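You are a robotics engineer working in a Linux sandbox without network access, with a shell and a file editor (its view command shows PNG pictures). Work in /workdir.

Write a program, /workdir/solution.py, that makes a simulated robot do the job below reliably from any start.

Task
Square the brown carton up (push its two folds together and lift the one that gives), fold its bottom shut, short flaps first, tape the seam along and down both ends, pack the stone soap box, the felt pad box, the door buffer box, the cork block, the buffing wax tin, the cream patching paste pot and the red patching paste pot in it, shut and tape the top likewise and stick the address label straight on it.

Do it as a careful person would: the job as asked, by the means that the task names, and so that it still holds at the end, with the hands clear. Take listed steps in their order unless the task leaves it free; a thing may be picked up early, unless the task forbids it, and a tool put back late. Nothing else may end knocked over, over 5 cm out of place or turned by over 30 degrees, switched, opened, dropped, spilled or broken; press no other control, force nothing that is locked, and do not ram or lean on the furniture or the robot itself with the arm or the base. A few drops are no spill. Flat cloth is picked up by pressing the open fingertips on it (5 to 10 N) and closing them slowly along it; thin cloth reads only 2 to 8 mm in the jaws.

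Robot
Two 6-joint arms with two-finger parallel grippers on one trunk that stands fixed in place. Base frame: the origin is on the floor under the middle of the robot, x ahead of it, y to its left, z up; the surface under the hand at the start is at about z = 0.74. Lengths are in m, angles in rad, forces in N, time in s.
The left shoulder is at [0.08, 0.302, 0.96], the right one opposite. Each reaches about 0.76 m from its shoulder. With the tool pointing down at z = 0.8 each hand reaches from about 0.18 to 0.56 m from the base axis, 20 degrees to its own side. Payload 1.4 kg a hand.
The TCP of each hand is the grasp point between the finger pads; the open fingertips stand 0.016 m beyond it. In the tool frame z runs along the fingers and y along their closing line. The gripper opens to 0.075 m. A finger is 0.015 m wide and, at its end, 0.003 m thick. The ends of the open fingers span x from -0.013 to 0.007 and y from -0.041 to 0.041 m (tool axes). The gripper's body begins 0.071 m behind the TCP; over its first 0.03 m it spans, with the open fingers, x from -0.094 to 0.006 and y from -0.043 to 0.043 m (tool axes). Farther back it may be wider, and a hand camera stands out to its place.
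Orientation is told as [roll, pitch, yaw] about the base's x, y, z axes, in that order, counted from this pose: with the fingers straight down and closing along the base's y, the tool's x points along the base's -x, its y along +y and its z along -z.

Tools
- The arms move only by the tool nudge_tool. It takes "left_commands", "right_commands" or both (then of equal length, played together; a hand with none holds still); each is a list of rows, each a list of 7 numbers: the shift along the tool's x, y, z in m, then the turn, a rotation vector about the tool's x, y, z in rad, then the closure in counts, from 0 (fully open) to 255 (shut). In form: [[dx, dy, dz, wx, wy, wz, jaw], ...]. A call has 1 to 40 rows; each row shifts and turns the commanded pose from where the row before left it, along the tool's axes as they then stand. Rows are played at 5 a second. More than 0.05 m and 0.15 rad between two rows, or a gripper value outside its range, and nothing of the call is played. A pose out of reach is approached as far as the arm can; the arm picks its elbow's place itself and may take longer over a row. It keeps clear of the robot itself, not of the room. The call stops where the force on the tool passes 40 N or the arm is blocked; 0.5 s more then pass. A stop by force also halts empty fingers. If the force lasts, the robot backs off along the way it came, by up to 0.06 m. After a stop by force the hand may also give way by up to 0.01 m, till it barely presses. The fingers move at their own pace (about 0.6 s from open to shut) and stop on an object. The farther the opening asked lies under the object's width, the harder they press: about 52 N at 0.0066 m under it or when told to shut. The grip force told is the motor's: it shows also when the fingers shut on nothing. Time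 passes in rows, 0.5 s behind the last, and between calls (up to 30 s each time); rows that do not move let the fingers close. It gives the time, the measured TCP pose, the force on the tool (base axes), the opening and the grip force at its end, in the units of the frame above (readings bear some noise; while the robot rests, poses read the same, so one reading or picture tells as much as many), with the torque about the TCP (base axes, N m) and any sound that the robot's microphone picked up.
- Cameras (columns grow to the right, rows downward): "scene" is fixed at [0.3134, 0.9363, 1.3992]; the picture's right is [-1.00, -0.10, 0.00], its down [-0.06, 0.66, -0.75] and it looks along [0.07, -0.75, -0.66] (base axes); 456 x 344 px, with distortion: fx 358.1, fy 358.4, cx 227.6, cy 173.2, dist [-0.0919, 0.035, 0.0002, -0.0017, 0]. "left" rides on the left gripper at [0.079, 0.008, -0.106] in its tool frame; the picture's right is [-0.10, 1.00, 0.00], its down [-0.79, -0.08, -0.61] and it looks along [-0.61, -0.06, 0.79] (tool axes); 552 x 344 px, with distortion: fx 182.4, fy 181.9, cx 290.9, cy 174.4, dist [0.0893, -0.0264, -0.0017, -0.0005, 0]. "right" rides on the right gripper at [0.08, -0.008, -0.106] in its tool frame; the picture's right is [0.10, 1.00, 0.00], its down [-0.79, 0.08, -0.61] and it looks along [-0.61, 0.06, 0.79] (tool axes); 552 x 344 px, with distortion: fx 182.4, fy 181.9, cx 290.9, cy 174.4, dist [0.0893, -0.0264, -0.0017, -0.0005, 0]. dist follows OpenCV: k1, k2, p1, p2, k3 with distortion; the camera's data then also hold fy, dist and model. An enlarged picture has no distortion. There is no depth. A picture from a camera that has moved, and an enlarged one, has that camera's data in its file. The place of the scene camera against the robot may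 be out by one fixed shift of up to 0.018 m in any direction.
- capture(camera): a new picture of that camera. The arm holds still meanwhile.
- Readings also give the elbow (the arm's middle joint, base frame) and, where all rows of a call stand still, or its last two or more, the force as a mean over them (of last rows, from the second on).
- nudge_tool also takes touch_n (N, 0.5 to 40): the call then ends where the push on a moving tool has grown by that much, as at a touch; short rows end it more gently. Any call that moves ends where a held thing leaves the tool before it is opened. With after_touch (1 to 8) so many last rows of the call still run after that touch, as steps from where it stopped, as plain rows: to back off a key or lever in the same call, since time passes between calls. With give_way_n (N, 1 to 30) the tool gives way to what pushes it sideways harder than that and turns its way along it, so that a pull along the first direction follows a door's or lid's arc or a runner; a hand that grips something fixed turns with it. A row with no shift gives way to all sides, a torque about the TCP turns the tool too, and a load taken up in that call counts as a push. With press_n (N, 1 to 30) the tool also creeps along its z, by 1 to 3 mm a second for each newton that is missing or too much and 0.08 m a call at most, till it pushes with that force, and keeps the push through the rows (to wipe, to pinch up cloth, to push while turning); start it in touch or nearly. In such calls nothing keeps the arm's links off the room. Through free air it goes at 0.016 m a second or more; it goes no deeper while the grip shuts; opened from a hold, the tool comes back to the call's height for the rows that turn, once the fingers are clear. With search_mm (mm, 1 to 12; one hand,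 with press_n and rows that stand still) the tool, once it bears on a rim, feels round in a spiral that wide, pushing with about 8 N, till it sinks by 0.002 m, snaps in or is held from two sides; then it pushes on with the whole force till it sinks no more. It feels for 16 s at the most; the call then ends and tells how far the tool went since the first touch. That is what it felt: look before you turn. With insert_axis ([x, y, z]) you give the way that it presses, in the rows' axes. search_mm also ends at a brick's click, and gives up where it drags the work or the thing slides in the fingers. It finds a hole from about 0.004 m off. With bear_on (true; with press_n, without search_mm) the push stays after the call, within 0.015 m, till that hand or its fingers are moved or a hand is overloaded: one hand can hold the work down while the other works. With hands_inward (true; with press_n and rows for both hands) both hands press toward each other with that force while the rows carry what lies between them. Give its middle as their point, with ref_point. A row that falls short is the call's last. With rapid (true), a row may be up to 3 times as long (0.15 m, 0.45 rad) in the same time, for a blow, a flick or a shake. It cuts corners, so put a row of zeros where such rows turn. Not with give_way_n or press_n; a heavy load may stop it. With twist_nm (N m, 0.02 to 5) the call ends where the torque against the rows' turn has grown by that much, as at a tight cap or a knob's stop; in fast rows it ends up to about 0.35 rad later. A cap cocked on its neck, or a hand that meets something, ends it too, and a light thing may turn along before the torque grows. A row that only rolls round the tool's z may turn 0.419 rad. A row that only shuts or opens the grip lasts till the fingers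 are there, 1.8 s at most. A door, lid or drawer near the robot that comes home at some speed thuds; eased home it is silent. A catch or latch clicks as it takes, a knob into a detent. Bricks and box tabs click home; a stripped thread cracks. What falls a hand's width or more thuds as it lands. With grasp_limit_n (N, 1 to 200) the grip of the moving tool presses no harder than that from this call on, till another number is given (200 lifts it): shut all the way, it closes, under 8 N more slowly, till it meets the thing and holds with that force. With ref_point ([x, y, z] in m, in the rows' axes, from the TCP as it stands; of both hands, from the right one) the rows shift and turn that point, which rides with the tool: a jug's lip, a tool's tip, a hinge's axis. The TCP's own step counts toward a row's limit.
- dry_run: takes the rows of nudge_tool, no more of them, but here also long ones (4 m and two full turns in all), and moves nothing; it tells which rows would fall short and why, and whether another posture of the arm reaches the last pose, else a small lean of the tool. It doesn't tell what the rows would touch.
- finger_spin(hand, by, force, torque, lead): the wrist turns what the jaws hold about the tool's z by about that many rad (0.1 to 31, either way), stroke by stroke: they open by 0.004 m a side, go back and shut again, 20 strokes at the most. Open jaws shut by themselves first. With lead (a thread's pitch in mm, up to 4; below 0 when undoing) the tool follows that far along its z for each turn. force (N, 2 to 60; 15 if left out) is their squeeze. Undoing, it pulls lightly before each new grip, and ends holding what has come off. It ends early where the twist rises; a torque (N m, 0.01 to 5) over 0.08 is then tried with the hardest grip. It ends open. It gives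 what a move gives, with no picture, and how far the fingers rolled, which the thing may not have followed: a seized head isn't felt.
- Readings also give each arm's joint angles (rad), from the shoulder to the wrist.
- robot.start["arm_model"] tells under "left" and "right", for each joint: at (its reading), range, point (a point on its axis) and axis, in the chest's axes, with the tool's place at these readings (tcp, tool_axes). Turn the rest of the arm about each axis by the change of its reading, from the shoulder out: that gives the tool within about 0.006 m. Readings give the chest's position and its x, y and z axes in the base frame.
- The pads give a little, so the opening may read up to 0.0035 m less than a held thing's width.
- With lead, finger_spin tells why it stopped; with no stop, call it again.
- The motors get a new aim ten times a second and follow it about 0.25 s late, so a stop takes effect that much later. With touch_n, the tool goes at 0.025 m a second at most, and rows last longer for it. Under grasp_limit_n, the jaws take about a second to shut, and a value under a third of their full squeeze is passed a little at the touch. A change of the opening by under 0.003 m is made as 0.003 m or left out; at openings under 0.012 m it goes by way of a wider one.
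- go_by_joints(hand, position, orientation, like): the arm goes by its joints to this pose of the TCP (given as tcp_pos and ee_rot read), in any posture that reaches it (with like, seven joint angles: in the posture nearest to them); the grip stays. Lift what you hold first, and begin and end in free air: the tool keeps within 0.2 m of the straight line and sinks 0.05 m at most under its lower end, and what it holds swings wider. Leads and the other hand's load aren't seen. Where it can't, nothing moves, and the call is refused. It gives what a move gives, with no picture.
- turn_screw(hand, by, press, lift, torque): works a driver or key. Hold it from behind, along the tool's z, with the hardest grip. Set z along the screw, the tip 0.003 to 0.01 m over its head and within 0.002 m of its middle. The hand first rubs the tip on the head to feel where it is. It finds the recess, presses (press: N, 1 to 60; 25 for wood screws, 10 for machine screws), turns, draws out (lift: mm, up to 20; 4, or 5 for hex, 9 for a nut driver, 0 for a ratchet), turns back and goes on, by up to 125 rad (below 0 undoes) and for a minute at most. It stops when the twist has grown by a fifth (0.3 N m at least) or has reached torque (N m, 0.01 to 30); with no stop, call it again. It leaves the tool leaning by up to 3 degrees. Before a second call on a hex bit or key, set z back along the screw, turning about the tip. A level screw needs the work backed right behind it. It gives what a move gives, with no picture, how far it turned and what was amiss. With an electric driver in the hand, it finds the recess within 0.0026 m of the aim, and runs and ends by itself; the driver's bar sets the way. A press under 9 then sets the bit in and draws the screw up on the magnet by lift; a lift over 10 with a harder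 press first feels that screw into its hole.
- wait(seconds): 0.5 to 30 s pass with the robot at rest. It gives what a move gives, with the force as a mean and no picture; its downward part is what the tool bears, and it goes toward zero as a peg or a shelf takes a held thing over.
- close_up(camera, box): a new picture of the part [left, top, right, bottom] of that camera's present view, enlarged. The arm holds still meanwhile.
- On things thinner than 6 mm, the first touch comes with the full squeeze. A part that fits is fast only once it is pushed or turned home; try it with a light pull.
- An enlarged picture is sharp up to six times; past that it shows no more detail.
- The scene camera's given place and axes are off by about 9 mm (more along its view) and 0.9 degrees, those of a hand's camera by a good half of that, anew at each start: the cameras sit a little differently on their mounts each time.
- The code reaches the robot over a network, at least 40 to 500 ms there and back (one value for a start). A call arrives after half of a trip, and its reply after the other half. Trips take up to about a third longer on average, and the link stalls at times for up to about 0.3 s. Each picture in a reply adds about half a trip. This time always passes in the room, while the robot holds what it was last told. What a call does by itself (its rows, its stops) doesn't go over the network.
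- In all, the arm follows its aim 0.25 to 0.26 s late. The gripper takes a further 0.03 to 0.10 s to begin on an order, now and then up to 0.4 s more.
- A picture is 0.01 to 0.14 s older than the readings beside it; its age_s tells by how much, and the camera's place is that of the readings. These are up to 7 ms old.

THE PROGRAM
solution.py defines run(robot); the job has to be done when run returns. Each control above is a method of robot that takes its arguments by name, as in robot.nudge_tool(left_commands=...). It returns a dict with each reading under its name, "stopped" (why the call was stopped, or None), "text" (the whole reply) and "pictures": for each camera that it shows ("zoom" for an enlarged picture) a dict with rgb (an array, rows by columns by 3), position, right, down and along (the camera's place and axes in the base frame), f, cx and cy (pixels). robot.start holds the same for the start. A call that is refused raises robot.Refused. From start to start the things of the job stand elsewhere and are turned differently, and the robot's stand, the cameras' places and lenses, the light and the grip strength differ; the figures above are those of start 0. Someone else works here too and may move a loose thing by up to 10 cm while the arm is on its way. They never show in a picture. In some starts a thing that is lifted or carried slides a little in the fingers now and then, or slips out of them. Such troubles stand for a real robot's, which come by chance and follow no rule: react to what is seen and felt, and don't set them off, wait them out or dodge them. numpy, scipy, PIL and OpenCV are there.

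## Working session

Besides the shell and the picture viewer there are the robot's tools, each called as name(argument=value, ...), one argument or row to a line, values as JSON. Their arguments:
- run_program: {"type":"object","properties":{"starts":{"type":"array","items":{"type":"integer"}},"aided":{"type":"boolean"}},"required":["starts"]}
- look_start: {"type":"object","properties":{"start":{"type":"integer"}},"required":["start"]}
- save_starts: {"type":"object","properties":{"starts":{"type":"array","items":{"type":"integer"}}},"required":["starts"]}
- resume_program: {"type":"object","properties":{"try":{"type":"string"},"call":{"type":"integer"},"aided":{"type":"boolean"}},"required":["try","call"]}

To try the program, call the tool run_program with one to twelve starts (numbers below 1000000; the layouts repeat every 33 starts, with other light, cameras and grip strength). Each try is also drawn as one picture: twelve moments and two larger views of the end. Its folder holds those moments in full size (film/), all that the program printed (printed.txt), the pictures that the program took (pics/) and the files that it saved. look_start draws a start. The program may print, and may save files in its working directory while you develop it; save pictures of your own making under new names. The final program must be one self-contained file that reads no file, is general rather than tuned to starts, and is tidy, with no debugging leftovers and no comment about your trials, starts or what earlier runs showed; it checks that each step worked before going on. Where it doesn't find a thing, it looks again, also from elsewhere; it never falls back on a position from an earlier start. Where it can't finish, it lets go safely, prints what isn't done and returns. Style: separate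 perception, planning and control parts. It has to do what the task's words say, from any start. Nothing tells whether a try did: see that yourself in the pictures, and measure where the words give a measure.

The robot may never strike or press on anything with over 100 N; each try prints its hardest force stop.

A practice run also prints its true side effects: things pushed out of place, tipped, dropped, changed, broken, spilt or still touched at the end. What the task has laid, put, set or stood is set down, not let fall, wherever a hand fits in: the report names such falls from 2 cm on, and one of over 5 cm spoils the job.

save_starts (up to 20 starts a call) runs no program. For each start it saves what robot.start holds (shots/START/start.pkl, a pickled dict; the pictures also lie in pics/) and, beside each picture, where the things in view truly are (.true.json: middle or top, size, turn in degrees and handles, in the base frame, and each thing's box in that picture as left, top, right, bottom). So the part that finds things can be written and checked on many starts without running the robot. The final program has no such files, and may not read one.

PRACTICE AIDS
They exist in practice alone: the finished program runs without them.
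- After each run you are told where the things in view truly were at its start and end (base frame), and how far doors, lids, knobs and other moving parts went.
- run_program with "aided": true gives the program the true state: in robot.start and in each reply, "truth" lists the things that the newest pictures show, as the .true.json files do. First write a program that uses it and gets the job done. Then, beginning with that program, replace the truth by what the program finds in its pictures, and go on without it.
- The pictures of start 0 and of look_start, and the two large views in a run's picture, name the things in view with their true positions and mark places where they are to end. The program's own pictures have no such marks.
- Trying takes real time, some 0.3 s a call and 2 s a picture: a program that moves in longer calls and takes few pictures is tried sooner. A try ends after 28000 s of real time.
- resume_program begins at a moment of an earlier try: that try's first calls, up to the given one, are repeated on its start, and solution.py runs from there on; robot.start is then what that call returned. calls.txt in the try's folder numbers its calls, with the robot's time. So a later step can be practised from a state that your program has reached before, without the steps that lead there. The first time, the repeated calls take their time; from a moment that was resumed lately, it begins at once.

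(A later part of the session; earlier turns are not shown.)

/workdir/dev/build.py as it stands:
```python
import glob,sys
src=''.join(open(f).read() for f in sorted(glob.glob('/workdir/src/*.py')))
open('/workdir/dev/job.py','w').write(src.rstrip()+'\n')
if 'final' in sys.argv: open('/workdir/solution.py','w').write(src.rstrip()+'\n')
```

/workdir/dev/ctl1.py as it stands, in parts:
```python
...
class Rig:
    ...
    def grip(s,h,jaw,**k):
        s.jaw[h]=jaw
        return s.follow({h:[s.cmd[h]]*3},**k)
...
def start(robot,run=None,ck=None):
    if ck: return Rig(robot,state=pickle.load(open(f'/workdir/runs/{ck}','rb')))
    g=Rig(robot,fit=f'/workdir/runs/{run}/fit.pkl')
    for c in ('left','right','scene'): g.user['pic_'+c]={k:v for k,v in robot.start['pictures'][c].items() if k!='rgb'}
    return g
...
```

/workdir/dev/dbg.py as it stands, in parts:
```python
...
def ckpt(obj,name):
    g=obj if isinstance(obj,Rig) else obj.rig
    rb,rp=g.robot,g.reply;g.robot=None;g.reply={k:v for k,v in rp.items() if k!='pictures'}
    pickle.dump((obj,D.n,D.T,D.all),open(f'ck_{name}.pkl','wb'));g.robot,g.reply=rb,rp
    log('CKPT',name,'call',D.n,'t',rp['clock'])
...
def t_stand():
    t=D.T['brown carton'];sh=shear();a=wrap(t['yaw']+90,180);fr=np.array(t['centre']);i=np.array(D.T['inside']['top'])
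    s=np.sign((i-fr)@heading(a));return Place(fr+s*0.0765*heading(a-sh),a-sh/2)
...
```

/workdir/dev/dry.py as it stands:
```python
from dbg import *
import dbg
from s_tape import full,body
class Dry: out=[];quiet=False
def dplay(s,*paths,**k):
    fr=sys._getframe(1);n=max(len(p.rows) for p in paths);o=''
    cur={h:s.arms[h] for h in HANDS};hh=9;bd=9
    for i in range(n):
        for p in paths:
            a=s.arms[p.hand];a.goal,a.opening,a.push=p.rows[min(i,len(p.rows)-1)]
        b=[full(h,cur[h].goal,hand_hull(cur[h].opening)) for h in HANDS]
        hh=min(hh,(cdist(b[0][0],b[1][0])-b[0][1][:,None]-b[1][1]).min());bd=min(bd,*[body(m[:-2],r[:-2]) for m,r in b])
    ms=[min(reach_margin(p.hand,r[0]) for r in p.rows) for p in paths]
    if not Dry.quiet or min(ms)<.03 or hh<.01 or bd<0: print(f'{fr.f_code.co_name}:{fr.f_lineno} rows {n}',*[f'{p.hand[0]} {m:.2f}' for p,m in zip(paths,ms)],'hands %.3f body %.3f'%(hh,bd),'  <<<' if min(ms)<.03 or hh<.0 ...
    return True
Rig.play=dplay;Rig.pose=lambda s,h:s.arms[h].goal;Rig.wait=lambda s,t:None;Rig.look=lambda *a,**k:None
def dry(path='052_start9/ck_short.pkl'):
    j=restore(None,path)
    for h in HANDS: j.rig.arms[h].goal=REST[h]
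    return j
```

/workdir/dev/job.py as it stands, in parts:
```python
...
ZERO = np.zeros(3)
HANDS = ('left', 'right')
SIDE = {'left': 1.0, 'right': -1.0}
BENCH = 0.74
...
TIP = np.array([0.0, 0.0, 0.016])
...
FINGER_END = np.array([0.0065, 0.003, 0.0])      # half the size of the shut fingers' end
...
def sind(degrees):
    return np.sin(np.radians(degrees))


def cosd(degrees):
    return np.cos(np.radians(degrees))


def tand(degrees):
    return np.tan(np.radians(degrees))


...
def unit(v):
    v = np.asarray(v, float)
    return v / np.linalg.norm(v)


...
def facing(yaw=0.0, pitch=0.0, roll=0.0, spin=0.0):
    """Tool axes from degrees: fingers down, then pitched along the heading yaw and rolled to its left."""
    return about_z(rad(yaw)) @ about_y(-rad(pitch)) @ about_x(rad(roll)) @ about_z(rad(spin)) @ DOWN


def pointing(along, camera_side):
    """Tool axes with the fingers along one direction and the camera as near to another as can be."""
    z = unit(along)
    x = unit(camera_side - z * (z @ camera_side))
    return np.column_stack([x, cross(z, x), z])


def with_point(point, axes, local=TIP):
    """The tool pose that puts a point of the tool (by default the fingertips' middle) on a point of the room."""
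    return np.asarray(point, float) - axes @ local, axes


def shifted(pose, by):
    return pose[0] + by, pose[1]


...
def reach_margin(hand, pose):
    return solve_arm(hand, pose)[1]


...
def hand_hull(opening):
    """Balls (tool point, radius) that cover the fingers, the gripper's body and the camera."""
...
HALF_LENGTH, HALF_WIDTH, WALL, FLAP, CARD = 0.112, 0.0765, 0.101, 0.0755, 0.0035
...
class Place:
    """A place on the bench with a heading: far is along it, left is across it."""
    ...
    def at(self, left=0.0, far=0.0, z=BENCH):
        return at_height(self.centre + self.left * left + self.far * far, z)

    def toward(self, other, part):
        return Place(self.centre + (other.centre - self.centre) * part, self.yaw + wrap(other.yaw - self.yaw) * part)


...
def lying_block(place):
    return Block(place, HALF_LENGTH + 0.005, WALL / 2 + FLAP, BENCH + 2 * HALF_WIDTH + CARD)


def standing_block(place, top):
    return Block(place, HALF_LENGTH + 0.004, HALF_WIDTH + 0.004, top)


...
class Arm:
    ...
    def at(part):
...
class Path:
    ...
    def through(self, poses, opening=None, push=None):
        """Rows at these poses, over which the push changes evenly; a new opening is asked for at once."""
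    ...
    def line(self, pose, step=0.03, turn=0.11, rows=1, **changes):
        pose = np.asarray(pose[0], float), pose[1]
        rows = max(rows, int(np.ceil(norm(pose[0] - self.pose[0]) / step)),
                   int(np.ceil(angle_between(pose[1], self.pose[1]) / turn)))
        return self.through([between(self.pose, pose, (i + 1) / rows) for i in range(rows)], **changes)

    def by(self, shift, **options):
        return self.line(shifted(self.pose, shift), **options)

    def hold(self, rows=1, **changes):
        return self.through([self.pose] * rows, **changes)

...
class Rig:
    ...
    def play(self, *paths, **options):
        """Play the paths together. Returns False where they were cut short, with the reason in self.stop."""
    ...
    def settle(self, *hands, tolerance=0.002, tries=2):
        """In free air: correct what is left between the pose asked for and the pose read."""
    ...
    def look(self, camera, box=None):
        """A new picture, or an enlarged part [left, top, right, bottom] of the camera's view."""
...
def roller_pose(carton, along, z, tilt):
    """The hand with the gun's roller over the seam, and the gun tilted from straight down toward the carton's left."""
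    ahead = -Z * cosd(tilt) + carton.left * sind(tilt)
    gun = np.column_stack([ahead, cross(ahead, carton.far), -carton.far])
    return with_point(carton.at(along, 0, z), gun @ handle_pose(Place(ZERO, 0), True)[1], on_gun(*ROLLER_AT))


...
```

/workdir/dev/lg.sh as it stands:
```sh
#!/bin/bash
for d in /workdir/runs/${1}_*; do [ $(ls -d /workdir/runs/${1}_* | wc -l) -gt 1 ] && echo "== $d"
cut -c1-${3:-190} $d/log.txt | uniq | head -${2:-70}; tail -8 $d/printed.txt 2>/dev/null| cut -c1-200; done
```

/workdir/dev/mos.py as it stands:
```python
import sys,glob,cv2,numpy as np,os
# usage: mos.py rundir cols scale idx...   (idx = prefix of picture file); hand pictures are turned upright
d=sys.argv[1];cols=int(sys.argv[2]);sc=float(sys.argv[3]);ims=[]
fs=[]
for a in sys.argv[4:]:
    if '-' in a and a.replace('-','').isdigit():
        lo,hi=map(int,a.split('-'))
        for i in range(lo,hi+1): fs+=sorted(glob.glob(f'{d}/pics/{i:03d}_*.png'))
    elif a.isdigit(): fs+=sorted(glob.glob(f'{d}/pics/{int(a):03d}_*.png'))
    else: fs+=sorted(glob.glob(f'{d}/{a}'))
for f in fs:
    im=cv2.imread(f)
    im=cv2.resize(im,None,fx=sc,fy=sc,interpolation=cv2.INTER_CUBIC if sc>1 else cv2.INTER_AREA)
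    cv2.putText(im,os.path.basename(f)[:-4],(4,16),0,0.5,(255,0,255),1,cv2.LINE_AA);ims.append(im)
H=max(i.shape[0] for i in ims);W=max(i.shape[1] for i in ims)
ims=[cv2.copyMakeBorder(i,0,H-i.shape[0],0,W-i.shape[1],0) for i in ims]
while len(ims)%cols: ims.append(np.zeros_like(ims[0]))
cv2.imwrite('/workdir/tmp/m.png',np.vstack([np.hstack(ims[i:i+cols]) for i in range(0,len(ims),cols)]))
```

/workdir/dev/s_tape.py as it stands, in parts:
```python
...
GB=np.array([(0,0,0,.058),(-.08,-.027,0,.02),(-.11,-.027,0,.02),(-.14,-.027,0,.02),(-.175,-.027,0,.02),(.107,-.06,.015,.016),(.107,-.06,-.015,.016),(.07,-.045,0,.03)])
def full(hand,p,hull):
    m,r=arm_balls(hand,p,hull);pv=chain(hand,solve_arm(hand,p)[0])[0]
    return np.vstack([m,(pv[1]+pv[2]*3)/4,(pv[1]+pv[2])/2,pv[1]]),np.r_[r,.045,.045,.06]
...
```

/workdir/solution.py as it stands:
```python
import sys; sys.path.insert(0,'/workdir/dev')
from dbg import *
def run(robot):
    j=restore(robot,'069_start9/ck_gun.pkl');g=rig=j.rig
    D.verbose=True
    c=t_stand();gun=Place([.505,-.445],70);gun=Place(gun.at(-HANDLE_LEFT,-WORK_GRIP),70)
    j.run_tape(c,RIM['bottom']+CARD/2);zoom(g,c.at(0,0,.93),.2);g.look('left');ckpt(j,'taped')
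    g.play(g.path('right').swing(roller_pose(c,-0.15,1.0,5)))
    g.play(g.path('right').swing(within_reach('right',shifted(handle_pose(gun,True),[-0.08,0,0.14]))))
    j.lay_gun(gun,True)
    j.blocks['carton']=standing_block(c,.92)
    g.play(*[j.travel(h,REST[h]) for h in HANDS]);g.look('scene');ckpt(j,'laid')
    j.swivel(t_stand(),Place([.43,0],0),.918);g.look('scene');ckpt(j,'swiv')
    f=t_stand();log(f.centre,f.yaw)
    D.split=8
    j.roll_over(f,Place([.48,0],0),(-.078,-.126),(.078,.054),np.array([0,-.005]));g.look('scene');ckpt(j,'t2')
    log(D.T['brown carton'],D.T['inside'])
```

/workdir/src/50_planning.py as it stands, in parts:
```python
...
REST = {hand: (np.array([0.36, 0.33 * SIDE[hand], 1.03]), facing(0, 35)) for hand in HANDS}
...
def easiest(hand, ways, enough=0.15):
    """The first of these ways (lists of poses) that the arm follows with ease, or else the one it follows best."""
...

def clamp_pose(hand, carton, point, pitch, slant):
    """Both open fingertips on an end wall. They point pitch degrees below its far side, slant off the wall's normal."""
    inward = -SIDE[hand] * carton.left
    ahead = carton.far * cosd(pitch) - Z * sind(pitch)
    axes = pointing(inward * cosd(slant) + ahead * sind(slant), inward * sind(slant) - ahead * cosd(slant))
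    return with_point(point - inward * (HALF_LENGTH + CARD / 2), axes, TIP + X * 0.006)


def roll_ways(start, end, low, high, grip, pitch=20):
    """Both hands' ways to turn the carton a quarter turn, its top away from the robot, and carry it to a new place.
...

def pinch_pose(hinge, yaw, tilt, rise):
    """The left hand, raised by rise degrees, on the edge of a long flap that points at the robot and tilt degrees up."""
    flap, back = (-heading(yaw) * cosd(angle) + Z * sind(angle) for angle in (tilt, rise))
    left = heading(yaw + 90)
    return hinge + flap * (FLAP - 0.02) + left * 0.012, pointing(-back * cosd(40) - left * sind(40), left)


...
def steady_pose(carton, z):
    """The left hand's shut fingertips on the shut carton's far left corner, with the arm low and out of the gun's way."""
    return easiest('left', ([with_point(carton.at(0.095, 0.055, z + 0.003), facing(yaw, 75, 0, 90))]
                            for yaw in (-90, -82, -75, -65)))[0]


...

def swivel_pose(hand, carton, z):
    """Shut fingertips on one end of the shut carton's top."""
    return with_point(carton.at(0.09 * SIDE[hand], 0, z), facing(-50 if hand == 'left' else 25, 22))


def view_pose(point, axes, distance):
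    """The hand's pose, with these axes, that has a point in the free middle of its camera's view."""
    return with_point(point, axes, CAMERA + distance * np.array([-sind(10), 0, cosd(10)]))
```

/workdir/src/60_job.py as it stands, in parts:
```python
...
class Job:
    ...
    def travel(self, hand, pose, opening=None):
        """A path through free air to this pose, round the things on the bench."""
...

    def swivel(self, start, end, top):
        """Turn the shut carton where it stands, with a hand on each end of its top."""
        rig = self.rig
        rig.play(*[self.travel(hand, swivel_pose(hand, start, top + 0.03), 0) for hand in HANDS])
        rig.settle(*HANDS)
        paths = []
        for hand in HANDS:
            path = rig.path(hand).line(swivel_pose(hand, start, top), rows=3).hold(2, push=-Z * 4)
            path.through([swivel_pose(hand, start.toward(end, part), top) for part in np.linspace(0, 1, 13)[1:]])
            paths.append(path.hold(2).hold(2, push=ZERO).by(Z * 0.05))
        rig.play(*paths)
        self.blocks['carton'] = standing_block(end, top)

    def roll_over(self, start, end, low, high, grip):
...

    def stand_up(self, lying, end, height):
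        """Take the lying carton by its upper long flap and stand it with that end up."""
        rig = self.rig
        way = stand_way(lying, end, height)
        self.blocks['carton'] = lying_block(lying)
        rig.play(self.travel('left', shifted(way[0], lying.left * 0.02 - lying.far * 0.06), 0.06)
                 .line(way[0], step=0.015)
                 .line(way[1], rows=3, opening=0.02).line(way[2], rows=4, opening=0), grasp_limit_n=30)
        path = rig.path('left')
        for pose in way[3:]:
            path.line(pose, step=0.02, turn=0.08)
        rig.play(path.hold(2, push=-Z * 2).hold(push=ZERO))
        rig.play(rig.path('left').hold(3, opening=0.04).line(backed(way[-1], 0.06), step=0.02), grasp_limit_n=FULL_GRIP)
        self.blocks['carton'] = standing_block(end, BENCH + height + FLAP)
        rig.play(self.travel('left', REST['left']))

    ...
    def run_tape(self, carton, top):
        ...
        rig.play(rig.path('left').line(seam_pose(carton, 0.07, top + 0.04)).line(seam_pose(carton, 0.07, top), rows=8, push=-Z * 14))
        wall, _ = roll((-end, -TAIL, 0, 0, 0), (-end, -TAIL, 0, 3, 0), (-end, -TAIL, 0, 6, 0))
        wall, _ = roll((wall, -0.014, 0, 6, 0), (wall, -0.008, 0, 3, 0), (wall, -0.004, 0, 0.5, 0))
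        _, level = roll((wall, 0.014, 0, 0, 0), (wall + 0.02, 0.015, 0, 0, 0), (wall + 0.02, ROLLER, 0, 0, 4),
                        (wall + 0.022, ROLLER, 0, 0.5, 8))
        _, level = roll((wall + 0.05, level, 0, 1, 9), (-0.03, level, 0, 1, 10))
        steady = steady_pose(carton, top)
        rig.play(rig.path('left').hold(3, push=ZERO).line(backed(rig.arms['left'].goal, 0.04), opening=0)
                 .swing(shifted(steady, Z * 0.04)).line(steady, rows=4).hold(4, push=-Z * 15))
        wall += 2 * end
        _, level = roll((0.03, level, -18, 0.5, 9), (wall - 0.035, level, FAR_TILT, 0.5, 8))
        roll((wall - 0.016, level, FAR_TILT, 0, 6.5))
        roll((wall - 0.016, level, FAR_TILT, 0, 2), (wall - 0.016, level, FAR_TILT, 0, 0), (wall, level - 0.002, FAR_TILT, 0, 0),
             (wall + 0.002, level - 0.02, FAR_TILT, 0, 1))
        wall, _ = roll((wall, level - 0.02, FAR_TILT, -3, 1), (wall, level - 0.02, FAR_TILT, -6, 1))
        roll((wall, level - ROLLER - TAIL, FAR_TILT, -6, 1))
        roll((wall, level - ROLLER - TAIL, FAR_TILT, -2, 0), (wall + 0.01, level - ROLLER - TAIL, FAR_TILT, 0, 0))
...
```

View /workdir/tmp/m.png

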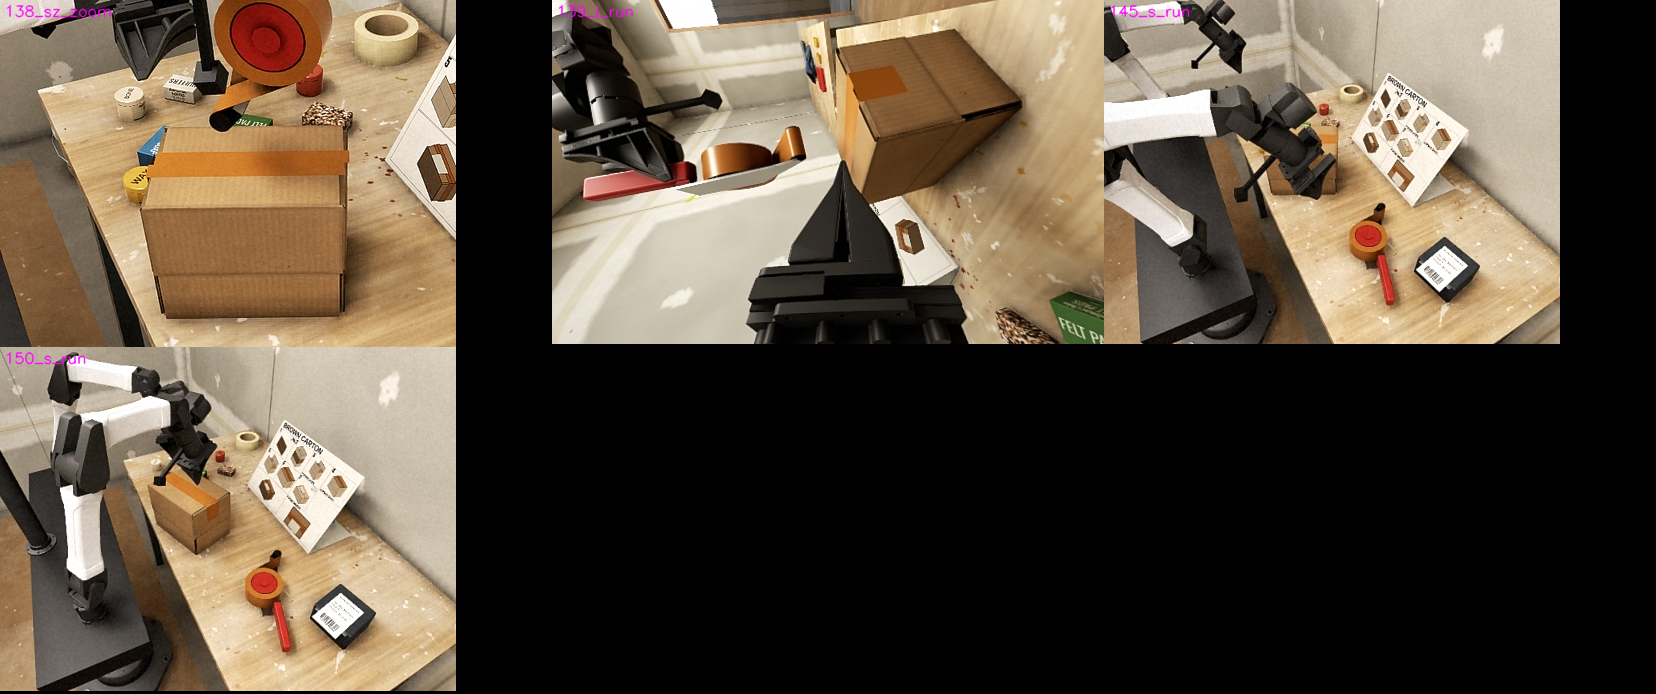

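```bash
cd /workdir/dev; cat > s_t6.py <<'E'
from dry import *
from s_tape import full,body,gun_frame,GB
c=Place([.44,-.03],52)
for top in (RIM['bottom'],RIM['top']):
  for al,fa in ((.095,.055),(.06,.05),(.06,.04),(.03,.045),(.0,.045),(-.03,.045)):
    o=''
    for yaw,pitch in((-90,75),(-80,75),(-70,75),(-80,65)):
        lp=with_point(c.at(al,fa,top+.003),facing(yaw,pitch,0,90));L=full('left',lp,hand_hull(0));hh=9;gg=9
        for a,z,t in ((-.03,.012,0),(0,.012,-9),(.03,.012,-18),(.06,.012,-31),(.09,.012,-44),(.13,.012,-44),(.13,-.02,-44),(.125,-.06,-44)):
            p=roller_pose(c,a,top+z,t);R=full('right',p,hand_hull(.022))
            hh=min(hh,(cdist(L[0],R[0])-L[1][:,None]-R[1]).min())
        lat=((L[0]-c.centre)@c.far-L[1])[:21].min()
        o+=' | %d %d m%.2f h%.3f lat%.3f'%(yaw,pitch,reach_margin('left',lp),hh,lat)
    print(round(top,3),al,fa,o)
E
python3 s_t6.py
```

```text
0.916 0.095 0.055  | -90 75 m0.26 h0.081 lat0.053 | -80 75 m0.37 h0.059 lat0.053 | -70 75 m0.52 h0.040 lat0.032 | -80 65 m0.51 h0.041 lat0.052
0.916 0.06 0.05  | -90 75 m0.29 h0.081 lat0.048 | -80 75 m0.41 h0.058 lat0.048 | -70 75 m0.58 h0.039 lat0.027 | -80 65 m0.54 h0.043 lat0.047
0.916 0.06 0.04  | -90 75 m0.30 h0.073 lat0.038 | -80 75 m0.43 h0.051 lat0.038 | -70 75 m0.60 h0.035 lat0.017 | -80 65 m0.56 h0.036 lat0.037
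0.916 0.03 0.045  | -90 75 m0.31 h0.083 lat0.043 | -80 75 m0.45 h0.067 lat0.043 | -70 75 m0.62 h0.053 lat0.022 | -80 65 m0.57 h0.054 lat0.042
0.916 0.0 0.045  | -90 75 m0.33 h0.073 lat0.043 | -80 75 m0.47 h0.077 lat0.043 | -70 75 m0.64 h0.069 lat0.022 | -80 65 m0.59 h0.073 lat0.042
0.916 -0.03 0.045  | -90 75 m0.35 h0.060 lat0.043 | -80 75 m0.49 h0.068 lat0.043 | -70 75 m0.67 h0.063 lat0.022 | -80 65 m0.60 h0.067 lat0.042
0.845 0.095 0.055  | -90 75 m0.26 h0.081 lat0.053 | -80 75 m0.37 h0.059 lat0.053 | -70 75 m0.52 h0.040 lat0.032 | -80 65 m0.51 h0.041 lat0.052
0.845 0.06 0.05  | -90 75 m0.29 h0.081 lat0.048 | -80 75 m0.41 h0.058 lat0.048 | -70 75 m0.58 h0.039 lat0.027 | -80 65 m0.54 h0.043 lat0.047
0.845 0.06 0.04  | -90 75 m0.30 h0.073 lat0.038 | -80 75 m0.43 h0.051 lat0.038 | -70 75 m0.55 h0.035 lat0.017 | -80 65 m0.56 h0.036 lat0.037
0.845 0.03 0.045  | -90 75 m0.31 h0.087 lat0.043 | -80 75 m0.45 h0.067 lat0.043 | -70 75 m0.62 h0.053 lat0.022 | -80 65 m0.57 h0.054 lat0.042
0.845 0.0 0.045  | -90 75 m0.33 h0.082 lat0.043 | -80 75 m0.47 h0.083 lat0.043 | -70 75 m0.64 h0.072 lat0.022 | -80 65 m0.59 h0.073 lat0.042
0.845 -0.03 0.045  | -90 75 m0.35 h0.074 lat0.043 | -80 75 m0.49 h0.077 lat0.043 | -70 75 m0.67 h0.076 lat0.022 | -80 65 m0.60 h0.077 lat0.042
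```

```bash
cd /workdir; python3 - <<'E'
p='src/50_planning.py';s=open(p).read()
s=s.replace("carton.at(0.095, 0.055, z + 0.003)","carton.at(0.045, 0.051, z + 0.003)").replace("on the shut carton's far left corner","on the shut carton's far flap")
a=s.index("def swivel_pose");b=s.index("def view_pose")
s=s[:a]+'''def swivel_way(hand, start, end, z):
    """Shut fingertips on one end of the shut carton's top, from one place of it to another."""
    places = [start.toward(end, part) for part in np.linspace(0, 1, 13)]
    return easiest(hand, ([with_point(place.at(along * SIDE[hand], 0, z), facing(-50 if hand == 'left' else 25, pitch))
                           for place in places] for along in (0.09, 0.07) for pitch in (22, 28, 34)), 0.25)


'''+s[b:]
open(p,'w').write(s)
p='src/60_job.py';s=open(p).read()
s=s.replace(".hold(4, push=-Z * 15))",".hold(5, push=-Z * 20))")
a=s.index("        rig.play(*[self.travel(hand, swivel_pose");b=s.index("        self.blocks['carton'] = standing_block(end, top)")
s=s[:a]+'''        ways = {hand: swivel_way(hand, start, end, top) for hand in HANDS}
        rig.play(*[self.travel(hand, shifted(ways[hand][0], Z * 0.025), 0) for hand in HANDS])
        rig.settle(*HANDS)
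        paths = []
        for hand, way in ways.items():
            path = rig.path(hand).line(way[0], rows=3).hold(2, push=-Z * 5)
            for last, pose in zip(way, way[1:]):
                path.through([pose], push=-Z * 5 + unit(pose[0] - last[0]) * 2)
            paths.append(path.hold(2).hold(2, push=ZERO).by(Z * 0.05))
        rig.play(*paths)
'''+s[b:]
open(p,'w').write(s)
E
python3 dev/build.py; cd dev; cat > s_t7.py <<'E'
from dry import *
j=dry();g=j.rig
for c in (Place([.44,-.03],52),Place([.47,-.03],65)):
    j.blocks['carton']=standing_block(c,.92)
    j.swivel(c,Place([.43,0],0),.918)
for a in (0,-8,8):
  for x in (.43,.46):
    for h in HANDS: g.arms[h].goal=REST[h]
    print(a,x);f=Place([x,0],a);j.blocks['carton']=standing_block(f,.92)
    j.roll_over(f,Place([x+.04,0],0),(-.078,-.126),(.078,.054),np.array([0,-.005]))
E
python3 s_t7.py
```

```text
swivel:1064 rows 8 l 0.63 r 0.30 hands 0.058 body 0.144 
swivel:1072 rows 23 l 0.49 r 0.34 hands 0.058 body 0.146 
swivel:1064 rows 4 l 0.52 r 0.18 hands 0.026 body 0.176 
swivel:1072 rows 23 l 0.49 r 0.22 hands 0.037 body 0.155 
0 0.43
roll_over:1079 rows 14 l 0.21 r 0.21 hands 0.311 body 0.107 
roll_over:1080 rows 2 l 0.23 r 0.23 hands 0.271 body 0.153 
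roll_over:1082 rows 8 l 0.27 r 0.27 hands 0.231 body 0.153 
roll_over:1090 rows 55 l 0.31 r 0.31 hands 0.231 body 0.149 
0 0.46
roll_over:1079 rows 14 l 0.21 r 0.21 hands 0.311 body 0.117 
roll_over:1080 rows 2 l 0.24 r 0.24 hands 0.271 body 0.183 
roll_over:1082 rows 8 l 0.27 r 0.27 hands 0.231 body 0.183 
roll_over:1090 rows 55 l 0.29 r 0.29 hands 0.231 body 0.149 
-8 0.43
roll_over:1079 rows 14 l 0.11 r 0.24 hands 0.311 body 0.092 
roll_over:1080 rows 2 l 0.13 r 0.13 hands 0.271 body 0.127 
roll_over:1082 rows 8 l 0.15 r 0.09 hands 0.231 body 0.129 
roll_over:1090 rows 55 l 0.19 r 0.12 hands 0.231 body 0.130 
-8 0.46
roll_over:1079 rows 14 l 0.12 r 0.34 hands 0.311 body 0.105 
roll_over:1080 rows 2 l 0.13 r 0.21 hands 0.271 body 0.144 
roll_over:1082 rows 8 l 0.16 r 0.18 hands 0.231 body 0.145 
roll_over:1090 rows 55 l 0.19 r 0.21 hands 0.231 body 0.147 
8 0.43
roll_over:1079 rows 14 l 0.24 r 0.11 hands 0.311 body 0.092 
roll_over:1080 rows 2 l 0.13 r 0.13 hands 0.271 body 0.127 
roll_over:1082 rows 8 l 0.09 r 0.15 hands 0.231 body 0.129 
roll_over:1090 rows 55 l 0.12 r 0.19 hands 0.231 body 0.130 
8 0.46
roll_over:1079 rows 14 l 0.34 r 0.12 hands 0.311 body 0.105 
roll_over:1080 rows 2 l 0.21 r 0.13 hands 0.271 body 0.144 
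roll_over:1082 rows 8 l 0.18 r 0.16 hands 0.231 body 0.145 
roll_over:1090 rows 55 l 0.21 r 0.19 hands 0.231 body 0.147 
```

```bash
cd /workdir; python3 - <<'E'
p='solution.py';s=open(p).read()
s=s.replace("""    j.swivel(t_stand(),Place([.43,0],0),.918);g.look('scene');ckpt(j,'swiv')
""","""    for _ in range(3):
        j.swivel(t_stand(),Place([.44,0],0),.918);g.look('scene')
        if abs(t_stand().yaw)<5: break
    ckpt(j,'swiv')
""")
open(p,'w').write(s)
E
```

```text
(no output)
```

resume_program(
  try="runs/069_start9",
  call=120,
  aided=true,
)

```text
start 9: the program ran to its end; ended at 366 s after 53 calls; force stops 0; side effects: none; picture: runs/071_start9/film.png
truly, at the start (base frame, m): brown carton middle [0.498, -0.03, 0.742], turned -98.0 degrees; stone soap box middle [0.429, 0.272, 0.754], turned -140.0 degrees; brown carton inside top [0.454, -0.024, 0.818], turned -98.0 degrees; felt pad box middle [0.559, 0.254, 0.756], turned 136.0 degrees; door buffer box middle [0.51, 0.42, 0.752], turned 135.0 degrees; cork block middle [0.682, 0.232, 0.753], turned 36.0 degrees; buffing wax tin middle [0.374, 0.162, 0.755], turned 38.0 degrees; patching paste pot middle [0.417, 0.404, 0.76], turned 57.0 degrees; patching paste pot middle [0.702, 0.341, 0.76], turned -101.0 degrees; address label middle [0.611, -0.557, 0.815], turned -79.0 degrees; brown carton front bottom flap middle [0.41, -0.018, 0.742], turned to 0.0 degrees (shut 90.0, open 0.0); brown carton back bottom flap middle [0.389, -0.166, 0.751], turned to 0.0 degrees (shut 90.0, open 0.0); brown carton left bottom flap middle [0.419, 0.016, 0.748], turned to 0.0 degrees (shut 90.0, open 0.0); brown carton back wall middle [0.477, -0.179, 0.751], turned to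 178.0 degrees (shut 90.0, open 0.0); brown carton left wall middle [0.503, 0.005, 0.748], turned to 2.0 degrees (shut 90.0, open 0.0); brown carton right wall middle [0.472, -0.214, 0.744], turned to 2.0 degrees (shut 90.0, open 0.0)
truly, at the end (base frame, m): brown carton middle [0.566, -0.009, 0.895], turned -90.0 degrees; stone soap box middle [0.423, 0.281, 0.754], turned -142.0 degrees; brown carton inside top [0.611, -0.01, 0.819], turned -90.0 degrees; felt pad box middle [0.559, 0.254, 0.756], turned 136.0 degrees; door buffer box middle [0.51, 0.42, 0.752], turned 135.0 degrees; cork block middle [0.682, 0.232, 0.753], turned 36.0 degrees; buffing wax tin middle [0.372, 0.201, 0.755], turned 35.0 degrees; patching paste pot middle [0.417, 0.404, 0.76], turned 57.0 degrees; patching paste pot middle [0.702, 0.341, 0.76], turned -101.0 degrees; address label middle [0.611, -0.557, 0.815], turned -79.0 degrees; red tape gun middle [0.482, -0.43, 0.769], turned 67.0 degrees; brown carton right top flap middle [0.481, -0.124, 0.819], turned to -0.2 degrees (shut 90.0, open 0.0); brown carton left top flap middle [0.482, 0.1, 0.818], turned to -0.8 degrees (shut 90.0, open 0.0); brown carton right wall middle [0.566, -0.125, 0.818], turned to 87.4 degrees (shut 90.0, open 0.0); brown carton left wall middle [0.567, 0.099, 0.818], turned to 87.4 degrees (shut 90.0, open 0.0); brown carton front top flap middle [0.477, -0.009, 0.896], turned to -1.3 degrees (shut 90.0, open 0.0)
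truly, parts that move: brown carton front bottom flap turns from 90 (shut) to 0 (open) degrees: 0 at the start, 0 to 90.4 on the way, 90.4 at the end; brown carton back bottom flap turns from 90 (shut) to 0 (open) degrees: 0 at the start, 0 to 90.4 on the way, 90.3 at the end; brown carton left bottom flap turns from 90 (shut) to 0 (open) degrees: 0 at the start, 0 to 91.7 on the way, 91.6 at the end; brown carton back wall turns from 90 (shut) to 0 (open) degrees: 178 at the start, 92.6 to 178 on the way, 92.6 at the end; brown carton left wall turns from 90 (shut) to 0 (open) degrees: 2 at the start, 2 to 87.4 on the way, 87.4 at the end; brown carton right wall turns from 90 (shut) to 0 (open) degrees: 2 at the start, 2 to 87.4 on the way, 87.4 at the end; brown carton right bottom flap turns from 90 (shut) to 0 (open) degrees: 91.4 at the start, 90.1 to 91.4 on the way, 90.1 at the end; brown carton left top flap turns from 90 (shut) to 0 (open) degrees: -0 at the start, -0.8 to 6 on the way, -0.8 at the end
```

```bash
cd /workdir; dev/lg.sh 071 90 | sed 's/W=87.[0-9] //; s/lbf=9[0-9] //; s/rbf=9[0-9] //; s/bbf=90 //; s/fbf=90 //' | tail -n +12; rm -f tmp/m.png; python3 dev/mos.py runs/071_start9 3 0.9 'v/*.png'
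```

```text
#128 t=266 roll -36 -2 12 R[489,-66,1123] e[1,-4,2] F[6,0,7] w22 |[388,-87,866] y-36 t90
#129 t=272 run_tape L[433,58,922] e[3,2,-3] F[1,-2,23] w0 |[389,-86,866] y-36 t90
    #130 heard rip, rip, rip, rip, rip
#130 t=280 roll 91 -4 12 R[275,95,1090] e[1,-4,-1] F[1,-4,3] w22 |[389,-86,866] y-36 t90
    #131 heard rip
#131 t=281 roll 107 -5 11 R[262,105,1089] e[3,-6,-2] F[1,-6,-2] w22 |[389,-86,866] y-36 t90
#132 t=283 roll 130 -4 -9 R[246,117,1071] e[1,-5,-1] F[1,0,0] w22 |[389,-86,866] y-36 t90
    #133 heard rip
#133 t=284 roll 123 -5 -10 R[251,115,1069] e[4,-6,-2] F[-5,7,-1] w22 |[389,-86,866] y-36 t90
    #134 heard rip
#134 t=286 roll 122 0 -51 R[253,114,1029] e[0,-3,5] F[-6,5,1] w22 |[389,-86,866] y-36 t90
#135 t=288 roll 132 -2 -52 R[245,118,1029] e[0,-5,5] F[-1,-7,-4] w22 |[389,-86,866] y-36 t90
    #136 heard snap
#136 t=293 run_tape R[464,-49,1194] e[0,-5,4] F[-6,-2,-11] w22 |[389,-86,866] y-36 t90
#137 t=295 run_tape L[432,117,971] e[2,3,0] F[-6,-2,0] w0 |[389,-86,866] y-36 t90
CKPT taped call 139 t 295.0
#140 t=297 run R[595,-150,1196] e[-2,-6,8] F[-10,0,-10] w22 |[389,-86,866] y-36 t90
#141 t=302 run R[427,-447,909] e[3,-2,4] F[-7,5,-6] w22 |[389,-86,866] y-36 t90
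#142 t=305 lay_gun R[512,-449,776] e[8,-4,11] F[1,0,-1] w22 |[389,-86,866] y-36 t90
#143 t=308 lay_gun R[510,-448,861] e[5,-3,6] F[1,-2,-2] w65 |[389,-86,866] y-36 t90
#144 t=312 run L[358,333,1033] e[-2,3,3] F[3,1,3] w0 R[362,-332,1038] e[2,-3,9] F[1,-1,3] w65 |[389,-86,866] y-36 t90
CKPT laid call 145 t 312.2
#146 t=315 swivel L[360,31,957] e[-1,-2,0] F[-6,4,-3] w0 R[507,-81,968] e[5,2,11] F[-8,-4,-4] w0 |[389,-86,866] y-36 t90
#147 t=316 settle R[502,-84,959] e[-1,-1,1] F[-3,0,0] w0 |[389,-86,866] y-36 t90
#148 t=321 swivel L[437,93,984] e[1,-2,1] F[-5,2,-3] w0 R[436,-95,977] e[1,-3,-6] F[0,-1,-3] w0 |[364,-20,866] y-80 t90
#150 t=323 swivel L[421,85,952] e[0,1,-6] F[6,-4,2] w0 R[448,-106,958] e[0,-5,0] F[-1,0,2] w0 |[364,-20,866] y-80 t90
#151 t=324 settle L[423,84,958] e[1,0,0] F[6,-4,2] w0 R[449,-102,957] e[1,-1,-1] F[2,1,3] w0 |[364,-20,866] y-80 t90
#152 t=329 swivel L[438,93,987] e[2,-2,4] F[-4,1,-3] w0 R[440,-96,981] e[5,-3,-2] F[-2,-2,-3] w0 |[363,-11,866] y-82 t90
#154 t=330 swivel L[423,93,958] e[-2,2,0] F[6,-2,2] w0 R[445,-98,956] e[0,-3,-2] F[1,2,2] w0 |[363,-11,866] y-82 t90
#155 t=331 settle L[424,91,959] e[0,1,2] F[-4,4,-3] w0 R[447,-95,958] e[2,0,1] F[-3,-2,-4] w0 |[363,-11,866] y-82 t90
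#156 t=332 settle R[447,-95,958] e[2,0,0] F[4,1,1] w0 |[363,-11,866] y-82 t90
#157 t=338 swivel L[437,92,985] e[1,-3,2] F[-6,3,-3] w0 R[440,-95,982] e[6,-2,0] F[-2,-2,-4] w0 |[363,-11,866] y-82 t90
CKPT swiv call 158 t 337.7
[ 0.4394 -0.0031  0.74  ] 6.900000000000006
#159 t=340  .8 L[430,122,976] e[0,1,0] F[6,-1,1] w55 R[450,-142,929] e[1,-4,-2] F[0,0,2] w55 |[363,-11,866] y-82 t90
#160 t=343  .16 L[420,160,902] e[-2,0,-1] F[0,1,2] w55 R[459,-173,890] e[-1,0,-1] F[2,-2,2] w55 |[363,-11,866] y-82 t90
#161 t=344 roll_over L[422,167,894] e[2,0,4] F[-2,0,4] w55 R[459,-173,890] e[-1,0,-1] F[0,-2,2] w55 |[363,-11,866] y-82 t90
#162 t=345 roll_over L[424,147,865] e[1,0,5] F[-2,2,4] w55 R[455,-153,863] e[-3,0,2] F[0,-2,3] w55 |[363,-11,866] y-82 t90
#163 t=346 settle L[424,147,862] e[1,0,2] F[-2,2,4] w55 R[459,-154,863] e[1,-1,2] F[-5,0,4] w55 |[363,-11,866] y-82 t90
#164 t=347 settle L[424,146,862] e[1,0,2] F[-3,0,3] w55 R[459,-154,862] e[1,-1,1] F[-5,-1,4] w55 |[363,-11,866] y-82 t90
#165 t=349 roll_over L[425,124,862] e[0,-3,2] F[-1,6,2] w55 R[453,-131,861] e[-2,2,0] F[1,-5,1] w55 |[363,-11,867] y-82 t90
#166 t=352  .8 L[435,124,899] e[-2,-3,-2] F[-2,3,-4] w55 R[459,-131,896] e[0,2,-5] F[1,-4,-4] w55 |[378,-8,930] y-83 t113
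#167 t=354  .16 L[451,124,896] e[-1,-6,1] F[-5,0,1] w55 R[462,-122,896] e[-4,11,1] F[-6,0,2] w55 ltf=6 rtf=4 |[533,3,896] y-89 t179
#168 t=357  .24 L[480,123,900] e[11,-8,49] F[-5,-1,10] w55 R[481,-120,898] e[8,11,47] F[-8,-1,12] w54 ltf=4 rtf=4 |[559,4,895] y-89 t180
#169 t=359  .32 L[498,127,899] e[25,-5,85] F[-8,2,18] w54 R[498,-125,896] e[24,7,82] F[-8,-1,17] w54 ltf=5 rtf=4 |[574,4,895] y-89 t180
    #170 NOTE the right forearm leant on something, up to 6 N
#170 t=361  .40 L[453,195,855] e[1,1,-4] F[7,2,-3] w55 R[455,-195,853] e[2,-2,-6] F[5,-1,-2] w55 |[575,4,895] y-89 t180
#171 t=364  .48 L[406,263,947] e[1,0,1] F[5,0,1] w55 R[412,-266,945] e[6,-3,-1] F[6,0,2] w55 |[575,4,895] y-89 t180
#172 t=366 roll_over L[360,330,1034] e[0,0,4] F[3,2,5] w55 R[364,-333,1032] e[4,-3,3] F[3,-1,3] w55 |[575,4,895] y-89 t180
CKPT t2 call 173 t 366.0
{'name': 'brown carton', 'centre': [0.5751, 0.0039, 0.895], 'size': [0.22, 0.101, 0.004], 'yaw': -88.8, 'tilt': 180, 'foot_top_z': [0.894, 0.897], 'n': 173} {'name': 'brown carton inside', '
```

View /workdir/tmp/m.png

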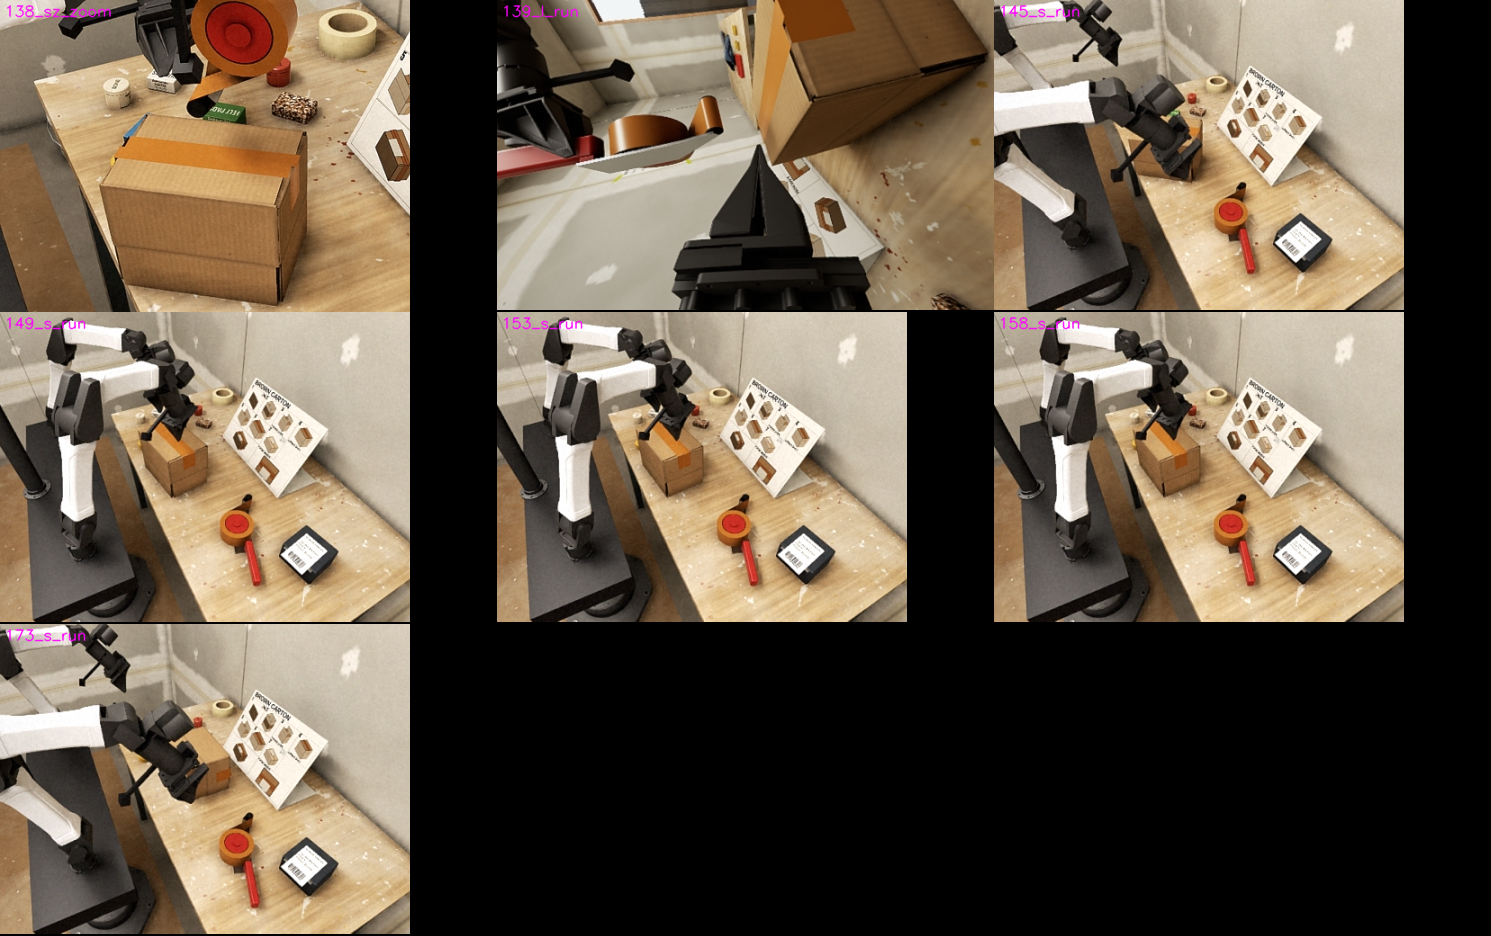

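```bash
cd /workdir; python3 - <<'E'
p='src/50_planning.py';s=open(p).read()
a=s.index("def clamp_pose");b=s.index("def pinch_pose")
s=s[:a]+'''def roll_ways(start, end, grip):
    """Both hands' ways to roll the carton a quarter turn away from the robot, clamped between their fingertips.

    It rolls over its far lower edge, which is first drawn from start to end; grip is (far, up) from that edge."""
    balanced = np.degrees(np.arctan2(-grip[0], grip[1]))
    steps = ([(0, tilt) for tilt in np.linspace(0, balanced - 20, 4)] +
             [(part, balanced - 20) for part in np.linspace(0, 1, 11)[1:]] +
             [(1, tilt) for tilt in np.linspace(balanced - 20, 90, 19)[1:]])

    def pose(hand, part, tilt, pitch):
        edge = start.toward(end, part)
        inward = -SIDE[hand] * edge.left
        point = edge.at(SIDE[hand] * (HALF_LENGTH + CARD / 2), grip[0] * cosd(tilt) + grip[1] * sind(tilt),
                        BENCH + grip[1] * cosd(tilt) - grip[0] * sind(tilt))
        return with_point(point, pointing(-Z + inward * tand(30) + edge.far * tand(pitch), inward), TIP + X * FINGER_END[0])

    pitches = [np.interp(np.arange(len(steps)), [0, 13, len(steps) - 1], marks)
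               for marks in itertools.product((15, 30, 0, -15), (15, 0), (25, 35))]
    return {hand: easiest(hand, ([pose(hand, *step, pitch) for step, pitch in zip(steps, series)] for series in pitches), 0.3)
            for hand in HANDS}


'''+s[b:]
a=s.index("def swivel_way");b=s.index("def view_pose")
s=s[:a]+s[b:]
open(p,'w').write(s)
p='src/60_job.py';s=open(p).read()
a=s.index("    def swivel(");b=s.index("    def stand_up")
s=s[:a]+'''    def roll_over(self, start, end, grip):
        rig = self.rig
        ways = roll_ways(start, end, grip)
        outward = {hand: start.left * SIDE[hand] for hand in HANDS}
        rig.play(*[self.travel(hand, shifted(ways[hand][0], outward[hand] * 0.03 + Z * 0.05), 0)
                   .line(shifted(ways[hand][0], outward[hand] * 0.015)) for hand in HANDS])
        rig.settle(*HANDS)
        rig.play(*[rig.path(hand).line(ways[hand][0], rows=3).hold(4, push=-outward[hand] * 7) for hand in HANDS])
        paths = {hand: rig.path(hand) for hand in HANDS}
        for left, right in list(zip(ways['left'], ways['right']))[1:]:
            squeeze = unit(right[0] + right[1] @ TIP - left[0] - left[1] @ TIP) * 7
            paths['left'].through([left], push=squeeze - Z * 0.5)
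            paths['right'].through([right], push=-squeeze - Z * 0.5)
        for hand, path in paths.items():
            path.hold(2).hold(3, push=ZERO).by(end.left * SIDE[hand] * 0.025, rows=3).by(Z * 0.1)
        rig.play(*paths.values())

'''+s[b:]
open(p,'w').write(s)
E
python3 dev/build.py; cd dev; cat > s_t7.py <<'E'
from dry import *
j=dry();g=j.rig
def edge(c,d): return Place(c.at(0,d),c.yaw)
for c in (Place([.44,-.03],52),Place([.47,-.03],58),Place([.42,-.05],48)):
  for ex in (.36,.39):
    for h in HANDS: g.arms[h].goal=REST[h]
    print('T2',c.centre,c.yaw,ex);j.blocks['carton']=standing_block(c,.92)
    j.roll_over(edge(c,.078),Place([ex,0],0),(-.118,.148))
for l in (Place([.49,0],0),Place([.52,0],5)):
    for h in HANDS: g.arms[h].goal=REST[h]
    print('T3',l.centre);j.blocks['carton']=lying_block(l)
    j.roll_over(edge(l,.054),Place([.35,0],5),(-.078,.118))
for l in (Place([.47,0.05],0),Place([.52,0.1],15),Place([.47,0.05],-15)):
    for h in HANDS: g.arms[h].goal=REST[h]
    print('T1',l.centre,l.yaw);j.blocks['carton']=lying_block(l)
    j.roll_over(edge(l,.126),Place([.35,0],5),(-.15,.118))
E
python3 s_t7.py
```

```text
T2 [ 0.44 -0.03  0.74] 52.0 0.36
roll_over:1054 rows 32 l -0.78 r -0.23 hands 0.167 body 0.028   <<<
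roll_over:1057 rows 7 l -0.81 r 0.07 hands 0.154 body 0.034   <<<
roll_over:1065 rows 43 l -1.03 r -0.36 hands 0.156 body 0.056   <<<
T2 [ 0.44 -0.03  0.74] 52.0 0.39
roll_over:1054 rows 32 l -0.78 r -0.23 hands 0.167 body 0.028   <<<
roll_over:1057 rows 7 l -0.81 r 0.07 hands 0.154 body 0.034   <<<
roll_over:1065 rows 43 l -1.03 r -0.36 hands 0.156 body 0.056   <<<
T2 [ 0.47 -0.03  0.74] 58.0 0.36
roll_over:1054 rows 28 l -0.73 r -0.81 hands 0.234 body 0.070   <<<
roll_over:1057 rows 7 l -0.74 r -0.52 hands 0.207 body 0.075   <<<
roll_over:1065 rows 43 l -1.04 r -0.90 hands 0.173 body 0.091   <<<
T2 [ 0.47 -0.03  0.74] 58.0 0.39
roll_over:1054 rows 28 l -0.73 r -0.81 hands 0.234 body 0.070   <<<
roll_over:1057 rows 7 l -0.74 r -0.52 hands 0.207 body 0.075   <<<
roll_over:1065 rows 43 l -1.05 r -0.90 hands 0.173 body 0.093   <<<
T2 [ 0.42 -0.05  0.74] 48.0 0.36
roll_over:1054 rows 32 l -0.81 r 0.02 hands 0.181 body 0.016   <<<
roll_over:1057 rows 7 l -0.83 r 0.33 hands 0.167 body 0.024   <<<
roll_over:1065 rows 43 l -1.05 r -0.07 hands 0.168 body 0.043   <<<
T2 [ 0.42 -0.05  0.74] 48.0 0.39
roll_over:1054 rows 32 l -0.81 r 0.02 hands 0.181 body 0.016   <<<
roll_over:1057 rows 7 l -0.83 r 0.33 hands 0.167 body 0.024   <<<
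roll_over:1065 rows 43 l -1.05 r -0.07 hands 0.168 body 0.043   <<<
T3 [0.49 0.   0.74]
roll_over:1054 rows 16 l 0.38 r 0.38 hands 0.212 body 0.150 
roll_over:1057 rows 7 l 0.33 r 0.33 hands 0.182 body 0.238 
roll_over:1065 rows 43 l 0.10 r 0.34 hands 0.173 body 0.097 
T3 [0.52 0.   0.74]
roll_over:1054 rows 16 l 0.27 r 0.50 hands 0.212 body 0.150 
roll_over:1057 rows 7 l 0.23 r 0.46 hands 0.182 body 0.241 
roll_over:1065 rows 43 l 0.10 r 0.36 hands 0.173 body 0.097 
T1 [0.47 0.05 0.74] 0.0
roll_over:1054 rows 17 l 0.53 r 0.24 hands 0.217 body 0.150 
roll_over:1057 rows 7 l 0.48 r 0.19 hands 0.188 body 0.229 
roll_over:1065 rows 43 l 0.07 r 0.21 hands 0.173 body 0.084 
T1 [0.52 0.1  0.74] 15.0
roll_over:1054 rows 17 l 0.33 r 0.46 hands 0.208 body 0.149 
roll_over:1057 rows 7 l 0.28 r 0.43 hands 0.178 body 0.217 
roll_over:1065 rows 43 l 0.07 r 0.01 hands 0.173 body 0.084   <<<
T1 [0.47 0.05 0.74] -15.0
roll_over:1054 rows 16 l 0.68 r -0.13 hands 0.197 body 0.124   <<<
roll_over:1057 rows 7 l 0.78 r -0.16 hands 0.167 body 0.125   <<<
roll_over:1065 rows 43 l 0.07 r -0.12 hands 0.169 body 0.084   <<<
```

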